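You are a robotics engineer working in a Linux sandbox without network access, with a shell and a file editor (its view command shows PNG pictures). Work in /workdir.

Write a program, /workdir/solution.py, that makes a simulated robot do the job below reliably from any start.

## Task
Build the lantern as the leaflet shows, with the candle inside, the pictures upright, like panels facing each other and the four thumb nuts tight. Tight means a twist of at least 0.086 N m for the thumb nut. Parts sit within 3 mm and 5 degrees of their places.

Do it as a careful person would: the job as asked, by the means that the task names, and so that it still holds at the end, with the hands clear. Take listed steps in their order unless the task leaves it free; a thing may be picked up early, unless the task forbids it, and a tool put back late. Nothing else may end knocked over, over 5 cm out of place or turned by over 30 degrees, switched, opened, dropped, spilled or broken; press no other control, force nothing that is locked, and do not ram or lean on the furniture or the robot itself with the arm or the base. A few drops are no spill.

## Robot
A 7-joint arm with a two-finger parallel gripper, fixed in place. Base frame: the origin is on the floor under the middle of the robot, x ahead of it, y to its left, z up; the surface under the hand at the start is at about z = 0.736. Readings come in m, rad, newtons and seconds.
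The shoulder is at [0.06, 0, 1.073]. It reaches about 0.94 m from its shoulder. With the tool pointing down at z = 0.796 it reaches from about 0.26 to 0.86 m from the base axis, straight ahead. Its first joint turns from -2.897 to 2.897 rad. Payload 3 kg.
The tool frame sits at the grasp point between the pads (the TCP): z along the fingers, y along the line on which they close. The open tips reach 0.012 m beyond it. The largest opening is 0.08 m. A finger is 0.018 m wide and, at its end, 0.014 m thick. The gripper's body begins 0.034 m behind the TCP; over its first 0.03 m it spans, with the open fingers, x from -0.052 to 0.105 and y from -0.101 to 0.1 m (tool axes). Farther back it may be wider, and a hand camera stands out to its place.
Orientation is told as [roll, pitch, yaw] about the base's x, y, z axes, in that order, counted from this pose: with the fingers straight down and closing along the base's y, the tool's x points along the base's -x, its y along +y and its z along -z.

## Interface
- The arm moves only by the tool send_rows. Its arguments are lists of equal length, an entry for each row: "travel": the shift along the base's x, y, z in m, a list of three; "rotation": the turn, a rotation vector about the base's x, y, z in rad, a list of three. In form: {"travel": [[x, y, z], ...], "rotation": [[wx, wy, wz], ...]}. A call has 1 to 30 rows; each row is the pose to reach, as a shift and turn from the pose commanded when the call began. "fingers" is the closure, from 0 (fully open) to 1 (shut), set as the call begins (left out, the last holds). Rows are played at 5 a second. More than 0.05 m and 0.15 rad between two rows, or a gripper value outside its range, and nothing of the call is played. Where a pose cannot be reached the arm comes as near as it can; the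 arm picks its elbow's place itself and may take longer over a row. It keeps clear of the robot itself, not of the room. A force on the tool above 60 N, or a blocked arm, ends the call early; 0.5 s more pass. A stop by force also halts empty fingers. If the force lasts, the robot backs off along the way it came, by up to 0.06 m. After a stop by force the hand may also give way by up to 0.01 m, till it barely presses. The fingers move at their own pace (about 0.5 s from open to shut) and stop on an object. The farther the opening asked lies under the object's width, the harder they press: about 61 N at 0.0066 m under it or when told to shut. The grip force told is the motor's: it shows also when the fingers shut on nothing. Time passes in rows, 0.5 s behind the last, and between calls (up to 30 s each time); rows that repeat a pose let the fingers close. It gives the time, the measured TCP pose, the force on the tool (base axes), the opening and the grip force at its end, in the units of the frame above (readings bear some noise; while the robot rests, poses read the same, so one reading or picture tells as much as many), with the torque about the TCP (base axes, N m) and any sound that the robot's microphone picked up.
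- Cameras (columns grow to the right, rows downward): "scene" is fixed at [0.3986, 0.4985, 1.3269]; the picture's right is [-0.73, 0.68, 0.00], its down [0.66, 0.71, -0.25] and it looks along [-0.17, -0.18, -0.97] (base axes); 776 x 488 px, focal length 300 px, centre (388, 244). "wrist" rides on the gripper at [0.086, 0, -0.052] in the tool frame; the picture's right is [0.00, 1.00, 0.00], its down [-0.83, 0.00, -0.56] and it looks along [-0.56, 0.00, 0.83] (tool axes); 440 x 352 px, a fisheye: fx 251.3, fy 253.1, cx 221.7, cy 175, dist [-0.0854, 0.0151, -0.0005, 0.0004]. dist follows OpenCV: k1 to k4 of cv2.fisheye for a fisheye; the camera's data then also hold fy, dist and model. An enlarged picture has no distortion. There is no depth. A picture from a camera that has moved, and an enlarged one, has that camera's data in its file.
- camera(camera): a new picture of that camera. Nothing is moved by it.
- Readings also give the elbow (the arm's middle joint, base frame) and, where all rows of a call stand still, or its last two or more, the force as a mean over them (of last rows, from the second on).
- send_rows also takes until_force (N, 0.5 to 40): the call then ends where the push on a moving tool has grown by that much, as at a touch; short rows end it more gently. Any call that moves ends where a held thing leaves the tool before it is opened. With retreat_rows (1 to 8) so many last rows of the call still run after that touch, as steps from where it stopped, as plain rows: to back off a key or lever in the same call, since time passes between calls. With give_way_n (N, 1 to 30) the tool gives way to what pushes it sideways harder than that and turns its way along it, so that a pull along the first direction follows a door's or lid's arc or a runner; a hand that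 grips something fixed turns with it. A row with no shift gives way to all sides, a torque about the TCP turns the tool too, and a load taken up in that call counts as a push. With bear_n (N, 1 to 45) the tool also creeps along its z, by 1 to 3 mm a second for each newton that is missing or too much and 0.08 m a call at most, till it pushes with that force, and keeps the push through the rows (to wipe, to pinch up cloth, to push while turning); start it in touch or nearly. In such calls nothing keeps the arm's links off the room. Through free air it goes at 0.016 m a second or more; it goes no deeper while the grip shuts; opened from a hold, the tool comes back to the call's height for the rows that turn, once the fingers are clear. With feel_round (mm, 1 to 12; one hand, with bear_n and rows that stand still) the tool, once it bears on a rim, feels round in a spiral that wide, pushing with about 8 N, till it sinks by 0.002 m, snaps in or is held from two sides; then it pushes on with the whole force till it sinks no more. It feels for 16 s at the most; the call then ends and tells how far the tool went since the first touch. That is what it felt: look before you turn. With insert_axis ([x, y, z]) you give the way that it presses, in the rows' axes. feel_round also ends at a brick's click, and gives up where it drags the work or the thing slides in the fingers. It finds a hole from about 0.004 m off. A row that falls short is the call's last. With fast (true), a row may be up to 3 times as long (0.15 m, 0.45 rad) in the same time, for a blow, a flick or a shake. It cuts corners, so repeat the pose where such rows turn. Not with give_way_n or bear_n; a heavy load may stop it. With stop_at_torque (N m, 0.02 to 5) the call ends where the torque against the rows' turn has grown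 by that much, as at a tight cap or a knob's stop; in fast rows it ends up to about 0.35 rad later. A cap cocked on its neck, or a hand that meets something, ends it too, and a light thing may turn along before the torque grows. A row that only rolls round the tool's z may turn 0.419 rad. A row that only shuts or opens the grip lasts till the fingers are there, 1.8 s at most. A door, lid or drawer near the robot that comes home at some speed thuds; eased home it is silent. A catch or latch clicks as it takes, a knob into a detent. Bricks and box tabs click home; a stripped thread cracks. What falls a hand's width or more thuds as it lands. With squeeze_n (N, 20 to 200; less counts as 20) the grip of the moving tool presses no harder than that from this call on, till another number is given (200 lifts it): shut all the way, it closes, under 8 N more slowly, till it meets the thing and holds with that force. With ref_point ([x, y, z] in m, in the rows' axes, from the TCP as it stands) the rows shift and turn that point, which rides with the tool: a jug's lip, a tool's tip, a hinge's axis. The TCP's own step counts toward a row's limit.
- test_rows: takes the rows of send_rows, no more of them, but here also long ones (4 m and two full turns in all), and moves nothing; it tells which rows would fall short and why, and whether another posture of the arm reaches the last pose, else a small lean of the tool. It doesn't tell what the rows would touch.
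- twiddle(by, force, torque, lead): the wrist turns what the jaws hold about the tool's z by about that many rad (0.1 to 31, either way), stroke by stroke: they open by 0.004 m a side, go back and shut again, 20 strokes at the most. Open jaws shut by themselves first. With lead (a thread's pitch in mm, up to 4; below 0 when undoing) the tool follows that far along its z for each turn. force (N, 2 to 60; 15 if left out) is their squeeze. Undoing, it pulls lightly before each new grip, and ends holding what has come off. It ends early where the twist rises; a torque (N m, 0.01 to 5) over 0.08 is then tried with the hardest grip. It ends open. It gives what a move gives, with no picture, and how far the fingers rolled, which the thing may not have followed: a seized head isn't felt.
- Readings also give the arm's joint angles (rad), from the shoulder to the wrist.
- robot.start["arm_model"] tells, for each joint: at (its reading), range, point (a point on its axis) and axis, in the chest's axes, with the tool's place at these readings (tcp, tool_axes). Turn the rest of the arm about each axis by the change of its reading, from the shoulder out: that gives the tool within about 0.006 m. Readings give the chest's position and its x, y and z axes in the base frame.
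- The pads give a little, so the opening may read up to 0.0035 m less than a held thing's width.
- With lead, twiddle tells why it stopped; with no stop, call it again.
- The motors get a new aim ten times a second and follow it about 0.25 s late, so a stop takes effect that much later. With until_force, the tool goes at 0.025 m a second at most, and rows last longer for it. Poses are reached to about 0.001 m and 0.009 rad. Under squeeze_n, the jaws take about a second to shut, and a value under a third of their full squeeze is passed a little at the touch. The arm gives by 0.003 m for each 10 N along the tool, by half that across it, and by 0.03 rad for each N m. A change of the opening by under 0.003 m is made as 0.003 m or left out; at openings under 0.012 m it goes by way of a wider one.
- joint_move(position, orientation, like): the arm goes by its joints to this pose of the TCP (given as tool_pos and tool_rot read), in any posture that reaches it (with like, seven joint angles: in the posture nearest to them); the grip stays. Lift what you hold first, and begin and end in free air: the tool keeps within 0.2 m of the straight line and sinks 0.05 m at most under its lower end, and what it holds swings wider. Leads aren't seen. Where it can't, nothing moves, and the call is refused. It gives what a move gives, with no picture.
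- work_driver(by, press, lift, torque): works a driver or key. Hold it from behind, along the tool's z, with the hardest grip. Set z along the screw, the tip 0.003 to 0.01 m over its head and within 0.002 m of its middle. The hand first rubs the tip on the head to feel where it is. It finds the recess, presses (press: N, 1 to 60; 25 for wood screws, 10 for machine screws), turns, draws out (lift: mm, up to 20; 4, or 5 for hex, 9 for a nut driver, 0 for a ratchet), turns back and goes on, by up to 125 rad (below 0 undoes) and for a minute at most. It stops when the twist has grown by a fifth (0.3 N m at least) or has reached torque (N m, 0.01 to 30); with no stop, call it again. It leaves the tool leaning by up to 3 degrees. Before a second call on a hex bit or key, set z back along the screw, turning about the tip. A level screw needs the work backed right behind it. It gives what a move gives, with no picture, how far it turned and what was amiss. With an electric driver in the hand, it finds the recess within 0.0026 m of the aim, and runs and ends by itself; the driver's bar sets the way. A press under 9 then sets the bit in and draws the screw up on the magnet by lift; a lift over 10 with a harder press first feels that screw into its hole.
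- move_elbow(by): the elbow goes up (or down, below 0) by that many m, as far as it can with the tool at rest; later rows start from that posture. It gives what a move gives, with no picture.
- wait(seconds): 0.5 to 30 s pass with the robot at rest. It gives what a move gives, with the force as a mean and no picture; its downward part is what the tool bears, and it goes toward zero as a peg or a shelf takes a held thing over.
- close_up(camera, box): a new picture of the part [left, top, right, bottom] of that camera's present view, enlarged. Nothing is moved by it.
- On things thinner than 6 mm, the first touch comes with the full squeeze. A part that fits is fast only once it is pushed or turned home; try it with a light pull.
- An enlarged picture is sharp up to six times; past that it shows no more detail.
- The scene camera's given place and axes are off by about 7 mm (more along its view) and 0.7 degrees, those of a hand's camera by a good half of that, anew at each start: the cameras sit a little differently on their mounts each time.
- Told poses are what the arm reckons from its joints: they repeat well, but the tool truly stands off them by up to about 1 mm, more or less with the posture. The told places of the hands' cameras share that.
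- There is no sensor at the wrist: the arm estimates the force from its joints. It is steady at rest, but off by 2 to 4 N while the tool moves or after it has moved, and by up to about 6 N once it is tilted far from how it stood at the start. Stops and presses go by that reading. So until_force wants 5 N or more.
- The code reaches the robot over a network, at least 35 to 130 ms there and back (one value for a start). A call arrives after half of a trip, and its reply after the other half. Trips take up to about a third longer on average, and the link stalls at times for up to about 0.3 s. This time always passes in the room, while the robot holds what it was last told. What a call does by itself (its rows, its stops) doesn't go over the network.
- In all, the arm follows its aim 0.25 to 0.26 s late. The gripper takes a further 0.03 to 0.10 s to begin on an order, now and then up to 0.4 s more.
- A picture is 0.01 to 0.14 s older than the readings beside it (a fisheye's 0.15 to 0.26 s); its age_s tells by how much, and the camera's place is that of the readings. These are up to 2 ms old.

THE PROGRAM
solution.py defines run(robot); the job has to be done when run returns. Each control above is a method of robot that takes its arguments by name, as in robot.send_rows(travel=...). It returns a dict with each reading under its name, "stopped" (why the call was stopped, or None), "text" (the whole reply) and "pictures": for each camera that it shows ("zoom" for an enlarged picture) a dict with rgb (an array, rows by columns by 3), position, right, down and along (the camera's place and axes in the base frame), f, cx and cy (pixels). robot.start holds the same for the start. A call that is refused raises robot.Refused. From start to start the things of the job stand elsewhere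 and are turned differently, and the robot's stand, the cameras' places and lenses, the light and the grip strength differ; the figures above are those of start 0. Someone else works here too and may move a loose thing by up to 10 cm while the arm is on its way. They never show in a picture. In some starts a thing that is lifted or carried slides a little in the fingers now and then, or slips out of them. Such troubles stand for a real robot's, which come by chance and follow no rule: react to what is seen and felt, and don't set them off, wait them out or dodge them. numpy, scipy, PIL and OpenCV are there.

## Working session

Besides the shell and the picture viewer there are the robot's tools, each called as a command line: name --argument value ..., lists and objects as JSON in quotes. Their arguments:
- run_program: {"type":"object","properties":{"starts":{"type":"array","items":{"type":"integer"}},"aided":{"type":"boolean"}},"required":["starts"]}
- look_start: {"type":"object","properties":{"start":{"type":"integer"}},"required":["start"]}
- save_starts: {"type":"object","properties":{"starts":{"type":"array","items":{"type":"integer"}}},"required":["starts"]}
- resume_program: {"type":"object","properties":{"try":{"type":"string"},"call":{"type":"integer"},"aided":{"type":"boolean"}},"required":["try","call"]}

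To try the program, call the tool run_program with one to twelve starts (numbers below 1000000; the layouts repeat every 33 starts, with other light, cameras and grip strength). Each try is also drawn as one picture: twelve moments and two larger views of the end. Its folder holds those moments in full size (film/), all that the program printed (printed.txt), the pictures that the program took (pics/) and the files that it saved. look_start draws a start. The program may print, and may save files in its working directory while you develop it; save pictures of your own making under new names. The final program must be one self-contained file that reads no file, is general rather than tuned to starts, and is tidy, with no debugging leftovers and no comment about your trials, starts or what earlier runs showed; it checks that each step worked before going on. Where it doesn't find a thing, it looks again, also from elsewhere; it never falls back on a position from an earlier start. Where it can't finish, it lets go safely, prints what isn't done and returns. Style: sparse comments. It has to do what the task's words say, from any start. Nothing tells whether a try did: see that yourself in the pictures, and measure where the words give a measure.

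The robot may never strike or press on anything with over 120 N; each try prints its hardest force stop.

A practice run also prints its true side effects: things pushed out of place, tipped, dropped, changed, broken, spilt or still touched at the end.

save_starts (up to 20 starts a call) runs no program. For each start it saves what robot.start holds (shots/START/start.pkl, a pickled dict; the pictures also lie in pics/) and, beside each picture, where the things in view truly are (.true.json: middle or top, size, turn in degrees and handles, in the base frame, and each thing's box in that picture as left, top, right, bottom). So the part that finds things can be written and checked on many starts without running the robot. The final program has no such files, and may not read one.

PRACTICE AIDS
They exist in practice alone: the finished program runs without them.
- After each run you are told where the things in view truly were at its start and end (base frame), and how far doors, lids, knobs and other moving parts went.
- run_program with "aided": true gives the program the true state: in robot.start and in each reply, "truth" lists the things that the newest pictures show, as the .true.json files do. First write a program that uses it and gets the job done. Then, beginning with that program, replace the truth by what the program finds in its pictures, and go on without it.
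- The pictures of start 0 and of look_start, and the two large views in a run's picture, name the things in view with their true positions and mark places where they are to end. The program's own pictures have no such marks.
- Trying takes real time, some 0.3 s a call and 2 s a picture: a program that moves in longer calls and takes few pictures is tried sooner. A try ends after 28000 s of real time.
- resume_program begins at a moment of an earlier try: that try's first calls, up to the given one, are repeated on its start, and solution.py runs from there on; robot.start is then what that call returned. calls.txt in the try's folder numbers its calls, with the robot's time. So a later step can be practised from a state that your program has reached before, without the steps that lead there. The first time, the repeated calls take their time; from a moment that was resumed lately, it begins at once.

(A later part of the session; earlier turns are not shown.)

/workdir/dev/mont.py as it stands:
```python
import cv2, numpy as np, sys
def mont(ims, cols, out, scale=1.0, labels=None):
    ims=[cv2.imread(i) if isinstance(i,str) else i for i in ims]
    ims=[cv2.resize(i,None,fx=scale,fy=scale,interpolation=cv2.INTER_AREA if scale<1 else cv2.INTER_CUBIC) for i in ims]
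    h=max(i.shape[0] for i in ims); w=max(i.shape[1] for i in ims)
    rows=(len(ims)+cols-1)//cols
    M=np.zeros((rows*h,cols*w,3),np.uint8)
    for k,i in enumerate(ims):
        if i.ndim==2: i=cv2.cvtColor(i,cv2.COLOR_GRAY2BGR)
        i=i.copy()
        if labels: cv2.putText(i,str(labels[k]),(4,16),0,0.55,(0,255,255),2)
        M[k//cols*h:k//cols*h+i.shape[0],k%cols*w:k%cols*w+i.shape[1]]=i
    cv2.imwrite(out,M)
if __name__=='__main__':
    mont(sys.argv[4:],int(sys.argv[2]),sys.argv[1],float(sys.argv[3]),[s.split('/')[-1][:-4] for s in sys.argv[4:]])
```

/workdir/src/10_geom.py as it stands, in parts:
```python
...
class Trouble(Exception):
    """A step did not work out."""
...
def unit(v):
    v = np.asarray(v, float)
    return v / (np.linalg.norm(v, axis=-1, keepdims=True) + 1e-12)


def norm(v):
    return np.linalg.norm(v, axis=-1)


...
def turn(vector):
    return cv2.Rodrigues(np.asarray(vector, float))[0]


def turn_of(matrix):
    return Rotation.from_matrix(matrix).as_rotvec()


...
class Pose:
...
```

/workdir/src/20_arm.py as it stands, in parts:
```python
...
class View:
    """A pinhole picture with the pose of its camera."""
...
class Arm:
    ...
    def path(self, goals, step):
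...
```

run_program --starts '[4,18,22]' --aided true

```text
start 4: the program ran to its end; ended at 88 s after 80 calls; force stops 0; side effects: none; picture: runs/009_start4/film.png
truly, at the start (base frame, m): lantern base middle [0.428, -0.64, 0.825], turned 104.0 degrees; battery candle middle [0.252, -0.683, 0.777], turned 133.0 degrees; lantern roof middle [0.297, -0.417, 0.767], turned -93.0 degrees; grooved post middle [0.433, -0.365, 0.815], turned -98.0 degrees; red lantern panel middle [0.417, -0.467, 0.812], turned -98.0 degrees; grooved post middle [0.478, -0.371, 0.815], turned -98.0 degrees; cream lantern panel middle [0.462, -0.473, 0.812], turned -98.0 degrees; grooved post middle [0.522, -0.378, 0.815], turned -98.0 degrees; red lantern panel middle [0.506, -0.479, 0.812], turned -98.0 degrees; grooved post middle [0.567, -0.384, 0.815], turned -98.0 degrees; cream lantern panel middle [0.551, -0.486, 0.812], turned -98.0 degrees; thumb nut middle [0.306, -0.663, 0.753], turned -102.0 degrees; thumb nut middle [0.242, -0.568, 0.753], turned 132.0 degrees; thumb nut middle [0.195, -0.691, 0.753], turned -175.0 degrees; thumb nut middle [0.295, -0.591, 0.753], turned 99.0 degrees; tea caddy middle [0.465, -0.206, 0.772], turned -96.0 degrees
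truly, at the end (base frame, m): lantern base middle [0.428, -0.64, 0.825], turned 104.0 degrees; battery candle middle [0.252, -0.683, 0.777], turned 133.0 degrees; lantern roof middle [0.297, -0.417, 0.767], turned -93.0 degrees; grooved post middle [0.433, -0.365, 0.815], turned -98.0 degrees; red lantern panel middle [0.417, -0.467, 0.812], turned -98.0 degrees; grooved post middle [0.478, -0.371, 0.815], turned -98.0 degrees; cream lantern panel middle [0.462, -0.473, 0.812], turned -98.0 degrees; grooved post middle [0.522, -0.378, 0.815], turned -98.0 degrees; red lantern panel middle [0.506, -0.479, 0.812], turned -98.0 degrees; grooved post middle [0.567, -0.384, 0.815], turned -98.0 degrees; cream lantern panel middle [0.551, -0.486, 0.812], turned -98.0 degrees; thumb nut middle [0.306, -0.663, 0.753], turned -102.0 degrees; thumb nut middle [0.242, -0.568, 0.753], turned 132.0 degrees; thumb nut middle [0.195, -0.691, 0.753], turned -175.0 degrees; thumb nut middle [0.295, -0.591, 0.753], turned 99.0 degrees; parts rack middle [0.491, -0.442, 0.761], turned -98.0 degrees
None [-0.26, -0.291, -0.22, 2.019, -0.059, 1.504, 0.056] pred q7 0.00 bend 1.50 [0.01  0.019 0.   ]
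None [-0.517, -0.323, -0.49, 2.244, -0.152, 1.283, 0.08] pred q7 -0.05 bend 1.27 [0.042 0.026 0.003]
None [-0.475, 0.161, -0.396, 1.768, 0.175, 1.239, 1.408] pred q7 1.45 bend 1.23 [-0.012 -0.01   0.   ]
None [-0.923, 0.428, 0.026, 1.396, 0.003, 1.218, -3.302] pred q7 -3.31 bend 1.22 [0.001 0.001 0.   ]
None [-1.021, 0.614, -0.094, 1.101, 0.042, 1.325, -2.998] pred q7 -2.97 bend 1.33 [-0.007 -0.003 -0.   ]
None [-1.002, 0.384, -0.337, 1.473, 0.04, 1.258, -2.025] pred q7 -1.95 bend 1.26 [-0.024 -0.008  0.001]
None [-0.721, 0.251, -0.351, 1.639, 0.009, 1.323, -0.929] pred q7 -0.87 bend 1.32 [-0.018 -0.01   0.001]
None [-0.59, 0.642, -0.525, 1.436, 0.333, 1.155, 0.887] pred q7 1.06 bend 1.12 [-0.048 -0.031  0.009]
None [-0.719, 0.518, -0.4, 1.59, 0.222, 1.075, -0.127] pred q7 0.00 bend 1.06 [-0.036 -0.02   0.004]
None [-0.911, 0.592, -0.26, 1.445, 0.159, 1.126, -1.148] pred q7 -1.06 bend 1.12 [-0.025 -0.011  0.002]
None [-0.52, 0.0, -0.36, 2.44, 0.003, 0.703, 1.674] pred q7 1.67 bend 0.70 [-0.  0. -0.]
None [-0.419, -0.297, -0.672, 2.707, -0.286, 0.689, 0.206] pred q7 -0.01 bend 0.66 [0.052 0.029 0.006]
None [-0.321, 0.03, -0.435, 2.314, 0.021, 0.801, 0.805] pred q7 0.82 bend 0.80 [-0.003 -0.002 -0.   ]
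None [-0.286, 0.021, -0.499, 2.325, 0.017, 0.798, -0.421] pred q7 -0.41 bend 0.80 [-0.003 -0.003  0.   ]
None [-0.6, 0.211, -0.703, 2.211, 0.192, 0.777, -0.134] pred q7 0.00 bend 0.76 [-0.039 -0.011  0.003]
None [-0.707, 0.565, -0.648, 1.721, 0.4, 0.991, -0.244] pred q7 -0.00 bend 0.94 [-0.073 -0.022  0.013]

start 18: the program ran to its end; ended at 92 s after 80 calls; force stops 0; side effects: none; picture: runs/009_start18/film.png
truly, at the start (base frame, m): lantern base middle [0.449, 0.49, 0.817], turned -24.0 degrees; battery candle middle [0.461, 0.306, 0.769], turned -153.0 degrees; lantern roof middle [0.203, 0.493, 0.759], turned -37.0 degrees; grooved post middle [0.222, 0.636, 0.807], turned -40.0 degrees; red lantern panel middle [0.3, 0.569, 0.804], turned -40.0 degrees; grooved post middle [0.251, 0.67, 0.807], turned -40.0 degrees; cream lantern panel middle [0.329, 0.603, 0.804], turned -40.0 degrees; grooved post middle [0.279, 0.705, 0.807], turned -40.0 degrees; red lantern panel middle [0.357, 0.638, 0.804], turned -40.0 degrees; grooved post middle [0.308, 0.74, 0.807], turned -40.0 degrees; cream lantern panel middle [0.386, 0.673, 0.804], turned -40.0 degrees; thumb nut middle [0.296, 0.353, 0.745], turned 9.0 degrees; thumb nut middle [0.563, 0.435, 0.745], turned 27.0 degrees; thumb nut middle [0.417, 0.367, 0.745], turned -126.0 degrees; thumb nut middle [0.368, 0.294, 0.745], turned 25.0 degrees; clay teapot middle [0.045, 0.565, 0.759], turned -35.0 degrees
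truly, at the end (base frame, m): lantern base middle [0.449, 0.49, 0.817], turned -24.0 degrees; battery candle middle [0.461, 0.306, 0.769], turned -153.0 degrees; lantern roof middle [0.203, 0.493, 0.759], turned -37.0 degrees; grooved post middle [0.222, 0.636, 0.807], turned -40.0 degrees; red lantern panel middle [0.3, 0.569, 0.804], turned -40.0 degrees; grooved post middle [0.251, 0.67, 0.807], turned -40.0 degrees; cream lantern panel middle [0.329, 0.603, 0.804], turned -40.0 degrees; grooved post middle [0.279, 0.705, 0.807], turned -40.0 degrees; red lantern panel middle [0.357, 0.638, 0.804], turned -40.0 degrees; grooved post middle [0.308, 0.74, 0.807], turned -40.0 degrees; cream lantern panel middle [0.386, 0.673, 0.804], turned -40.0 degrees; thumb nut middle [0.296, 0.353, 0.745], turned 9.0 degrees; thumb nut middle [0.563, 0.435, 0.745], turned 27.0 degrees; thumb nut middle [0.417, 0.367, 0.745], turned -126.0 degrees; thumb nut middle [0.368, 0.294, 0.745], turned 25.0 degrees; leaflet middle [0.583, 0.717, 0.869], turned -34.0 degrees
None [1.471, -0.286, 0.155, 2.019, 0.037, 1.506, -0.037] pred q7 0.00 bend 1.51 [0.015 0.001 0.   ]
None [1.164, -0.147, 0.168, 2.14, 0.127, 1.173, 1.271] pred q7 1.29 bend 1.17 [ 0.007 -0.002  0.001]
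None [1.047, 0.291, 0.22, 1.627, -0.052, 1.133, -3.267] pred q7 -3.31 bend 1.13 [-0.013  0.004  0.   ]
None [0.976, 0.323, 0.024, 1.567, -0.04, 1.159, -2.796] pred q7 -2.80 bend 1.16 [-0.001  0.001  0.   ]
None [0.925, 0.22, -0.11, 1.709, -0.072, 1.168, -2.063] pred q7 -2.05 bend 1.17 [ 0.004 -0.003 -0.   ]
None [0.97, -0.302, -0.12, 2.293, -0.117, 1.215, -0.817] pred q7 -0.85 bend 1.21 [-0.009  0.008  0.   ]
None [1.002, 0.072, 0.049, 1.871, 0.017, 1.297, 0.171] pred q7 0.17 bend 1.30 [-0.001  0.001  0.   ]
None [0.986, 0.241, -0.009, 1.986, 0.002, 0.913, 1.077] pred q7 1.08 bend 0.91 [ 0. -0.  0.]
None [0.93, 0.169, -0.031, 2.089, 0.009, 0.883, -0.005] pred q7 0.00 bend 0.88 [ 0.002 -0.001 -0.   ]
None [0.798, 0.244, 0.028, 1.983, -0.007, 0.916, -1.07] pred q7 -1.08 bend 0.92 [-0.002  0.001 -0.   ]
None [1.059, 0.11, 0.391, 2.335, -0.068, 0.703, 1.712] pred q7 1.67 bend 0.70 [-0.012  0.001  0.   ]
None [1.173, -0.124, 0.119, 2.615, 0.019, 0.648, -0.007] pred q7 0.01 bend 0.65 [ 0.005 -0.002 -0.   ]
None [1.218, 0.407, 0.131, 1.801, -0.059, 0.937, 0.852] pred q7 0.81 bend 0.94 [-0.012  0.003  0.   ]
None [1.089, 0.407, 0.25, 1.813, -0.12, 0.935, -0.328] pred q7 -0.41 bend 0.93 [-0.024  0.006  0.001]
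None [0.709, -0.405, -0.066, 2.885, -0.038, 0.661, 0.028] pred q7 -0.00 bend 0.66 [-0.004  0.007 -0.   ]
None [0.737, 0.702, -0.031, 1.37, 0.028, 1.072, -0.014] pred q7 -0.00 bend 1.07 [ 0.003 -0.003  0.   ]

start 22: the program ran to its end; ended at 89 s after 80 calls; force stops 0; side effects: none; picture: runs/009_start22/film.png
truly, at the start (base frame, m): lantern base middle [0.285, 0.495, 0.826], turned -37.0 degrees; battery candle middle [0.29, 0.318, 0.778], turned -98.0 degrees; lantern roof middle [0.07, 0.498, 0.767], turned -122.0 degrees; grooved post middle [0.068, 0.638, 0.815], turned -30.0 degrees; red lantern panel middle [0.156, 0.586, 0.813], turned -30.0 degrees; grooved post middle [0.09, 0.677, 0.815], turned -30.0 degrees; cream lantern panel middle [0.179, 0.625, 0.813], turned -30.0 degrees; grooved post middle [0.112, 0.716, 0.815], turned -30.0 degrees; red lantern panel middle [0.201, 0.664, 0.813], turned -30.0 degrees; grooved post middle [0.134, 0.756, 0.815], turned -30.0 degrees; cream lantern panel middle [0.223, 0.703, 0.813], turned -30.0 degrees; thumb nut middle [0.149, 0.427, 0.754], turned 58.0 degrees; thumb nut middle [0.361, 0.609, 0.754], turned -23.0 degrees; thumb nut middle [0.162, 0.352, 0.754], turned 89.0 degrees; thumb nut middle [0.359, 0.383, 0.754], turned 130.0 degrees; parts rack middle [0.16, 0.663, 0.761], turned -30.0 degrees
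truly, at the end (base frame, m): lantern base middle [0.285, 0.495, 0.826], turned -37.0 degrees; lantern roof middle [0.07, 0.498, 0.767], turned -122.0 degrees; grooved post middle [0.068, 0.638, 0.815], turned -30.0 degrees; red lantern panel middle [0.156, 0.586, 0.813], turned -30.0 degrees; grooved post middle [0.09, 0.677, 0.815], turned -30.0 degrees; cream lantern panel middle [0.179, 0.625, 0.813], turned -30.0 degrees; grooved post middle [0.112, 0.716, 0.815], turned -30.0 degrees; red lantern panel middle [0.201, 0.664, 0.813], turned -30.0 degrees; grooved post middle [0.134, 0.756, 0.815], turned -30.0 degrees; cream lantern panel middle [0.223, 0.703, 0.813], turned -30.0 degrees; thumb nut middle [0.361, 0.609, 0.754], turned -23.0 degrees; thumb nut middle [0.359, 0.383, 0.754], turned 130.0 degrees; leaflet middle [0.391, 0.772, 0.877], turned -36.0 degrees; parts rack middle [0.16, 0.663, 0.761], turned -30.0 degrees
None [1.251, -0.286, -0.093, 2.021, -0.023, 1.503, 0.024] pred q7 0.00 bend 1.50 [-0.008  0.003  0.   ]
None [1.278, -0.209, 0.297, 2.178, 0.171, 1.189, 1.319] pred q7 1.37 bend 1.18 [0.019 0.    0.001]
None [1.134, 0.232, 0.37, 1.696, -0.077, 1.131, -3.253] pred q7 -3.31 bend 1.13 [-0.02   0.002  0.001]
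None [1.018, 0.227, 0.227, 1.691, -0.096, 1.141, -2.71] pred q7 -2.75 bend 1.14 [-0.012  0.003  0.   ]
None [0.935, 0.105, 0.11, 1.838, -0.108, 1.159, -1.993] pred q7 -2.00 bend 1.16 [-0.002  0.002 -0.   ]
None [0.976, -0.417, 0.091, 2.375, -0.037, 1.246, -0.82] pred q7 -0.79 bend 1.25 [ 0.011 -0.006  0.   ]
None [0.963, -0.017, 0.318, 1.957, 0.033, 1.302, 0.225] pred q7 0.23 bend 1.30 [ 0.002 -0.001  0.001]
None [0.908, 0.005, 0.325, 2.281, -0.003, 0.853, 1.091] pred q7 1.09 bend 0.85 [-0.  0. -0.]
None [0.894, -0.072, 0.25, 2.372, 0.023, 0.836, -0.016] pred q7 0.00 bend 0.84 [ 0.005 -0.002 -0.   ]
None [0.878, 0.005, 0.18, 2.278, -0.007, 0.857, -1.08] pred q7 -1.08 bend 0.86 [-0.     0.001 -0.001]
None [1.047, 0.061, 0.672, 2.375, -0.065, 0.723, 1.717] pred q7 1.68 bend 0.72 [-0.012 -0.002 -0.   ]
None [1.206, -0.199, 0.356, 2.656, 0.113, 0.674, -0.082] pred q7 -0.00 bend 0.67 [ 0.022 -0.001  0.001]
None [1.222, 0.367, 0.386, 1.868, -0.171, 0.939, 0.93] pred q7 0.82 bend 0.93 [-0.035 -0.     0.002]
None [1.103, 0.372, 0.485, 1.88, -0.208, 0.939, -0.272] pred q7 -0.41 bend 0.92 [-0.044  0.     0.004]
None [0.215, -1.388, 0.784, 3.032, 0.773, 1.464, -0.649] pred q7 0.01 bend 1.14 [ 0.164 -0.19   0.103]
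None [-1.463, -0.935, 2.171, 1.166, 0.747, 1.384, -0.316] pred q7 -0.00 bend 1.23 [ 0.081 -0.049  0.038]
```

```bash
cd /workdir; ls runs
```

```text
002_start1
005_start4
006_start4
007_start1
008_start0
009_start18
009_start22
009_start4
```

```bash
cd /workdir; cat > dev/ld.py <<'E'
import sys,glob,pickle,time
sys.path.insert(0,'/workdir/dev')
from mont import mont
for _f in sorted(glob.glob('/workdir/src/*.py')): exec(compile(open(_f).read(),_f,'exec'))
np.set_printoptions(suppress=True,linewidth=160,precision=4)
def load(run):
    L=pickle.load(open((run if run.startswith('/') else f'/workdir/runs/{run}')+'/log.pkl','rb'))
    V=[]
    for p in L['views']:
        v=View(p); v.tag=p['tag']; v.opening=p['opening']; v.meta=p; V.append(v)
    return L,V
def tru(T,n): return [x for x in T if n in x['name']]
def bgr(v,g=1.0): return cv2.convertScaleAbs(v.rgb[...,::-1].copy(),alpha=g)
E
cat > src/30_calib.py <<'E'
# ---------------------------------------------------------------- camera calibration

def feature_pairs(views):
    """Matched features of all pairs of views, as view numbers and rays in the camera's axes."""
    sift, matcher, found = cv2.SIFT_create(700, contrastThreshold=0.015, enable_precise_upscale=True), cv2.BFMatcher(), []
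    for view in views:
        keys, codes = sift.detectAndCompute(cv2.cvtColor(view.rgb, cv2.COLOR_RGB2GRAY), None)
        found.append((view.rays(np.reshape([k.pt for k in keys], (-1, 2))) @ view.eye.R, codes))
    index, rays = [], []
    for i, j in itertools.combinations(range(len(views)), 2):
        if norm(views[i].eye.p - views[j].eye.p) > 0.05 and min(len(found[i][0]), len(found[j][0])) > 5:
            for best, second in matcher.knnMatch(found[i][1], found[j][1], k=2):
                if best.distance < 0.75 * second.distance:
                    index.append((i, j))
                    rays.append((found[i][0][best.queryIdx], found[j][0][best.trainIdx]))
    return np.array(index, int).reshape(-1, 2), np.reshape(rays, (-1, 2, 3))


def calibrate(views):
    """The camera's offset from its told mount, and the points that the views have in common."""
    index, rays = feature_pairs(views)
    places, axes = np.array([v.told.p for v in views])[index], np.array([v.told.R for v in views])[index]

    def meet(x):
        start, way = places + axes @ x[:3], np.einsum("nkij,nkj->nki", axes, rays @ turn(x[3:]).T)
        normal, between = np.cross(way[:, 0], way[:, 1]), start[:, 1] - start[:, 0]
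        depth = np.sum(np.cross(between, way[:, 1]) * normal, 1) / (norm(normal) ** 2 + 1e-9)
        return np.sum(between * unit(normal), 1), depth, start[:, 0] + depth[:, None] * way[:, 0]

    x = np.zeros(6)
    for gate in (0.025, 0.008, 0.003, 0.0012):
        miss, depth, points = meet(x)
        good = (np.abs(miss) < gate) & (depth > 0.12) & (depth < 0.8)
        if good.sum() < 60:
            raise Trouble("the hand camera could not be calibrated")
        x = least_squares(lambda y: meet(y)[0][good] / gate * 4, x, loss="cauchy", x_scale=0.001).x
    return Pose(x[:3], turn(x[3:])), meet(x)[2][good]


E
cat > dev/t1.py <<'E'
from ld import *
for run in ('009_start4','009_start18','009_start22'):
    L,V=load(run); t=time.time()
    S=[v for v in V if v.tag=='survey']
    for sub in (S,S[:12],[v for v in V if v.tag not in('finger','wide')]):
        c,P=calibrate(sub); print(run,len(P),c.p*1e3,turn_of(c.R)*1e3,time.time()-t)
    print(tru(L['truth'],'rack'),tru(L['truth'],'leaf'))
    pickle.dump((c.p,c.R),open(f'/workdir/runs/{run}/cal.pkl','wb'))
L,V=load('009_start4')
mont([bgr(v,1.3) for v in V[:22]],6,'/workdir/v/a.png',0.7,[f'{i} {v.f:.0f}' for i,v in enumerate(V)])
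L,V=load('009_start18')
I=[22,23,24,25,27,28,34,35,38,39,40,41,42,43,44,45,46,47,48,49]
mont([bgr(V[i],1.3) for i in I],5,'/workdir/v/b.png',0.85,I)
E
cd dev; python3 t1.py
```

```text
009_start4 749 [  0.137    6.1935 -18.6243] [-4.993   2.8087 -7.4745] 1.286870002746582
009_start4 286 [  0.8345  22.4786 -48.4845] [-5.0346  1.3426 -6.0684] 2.0143184661865234
009_start4 1384 [ 0.1562 -3.8368 -0.1638] [-4.7824  2.7723 -7.8215] 5.806946516036987
[] []
009_start18 563 [ -0.449  -22.7485  38.4938] [ 0.0378  3.5522 -7.5427] 1.116037130355835
009_start18 195 [  2.1712 -24.5173  45.4508] [-1.2388 -1.1235 -1.9343] 1.7786827087402344
009_start18 1068 [ 1.5571 -2.3103  3.5748] [ 2.0694 -0.3441 -5.7492] 5.2629477977752686
[] []
009_start22 976 [ -0.8839 -56.9949 111.3965] [-2.9164  2.8324 -4.8016] 1.3128182888031006
009_start22 394 [ -0.929   19.4824 -24.085 ] [-0.8828  3.452  -2.8645] 2.044393301010132
009_start22 1540 [-0.5841  1.7062  1.4873] [-3.1311  1.9999 -2.3789] 5.606549501419067
[{'name': 'parts rack', 'centre': [0.16, 0.663, 0.761], 'size': [0.18, 0.18, 0.033], 'yaw': -30.0, 'tilt': 0, 'foot_top_z': [0.745, 0.778]}] []
```

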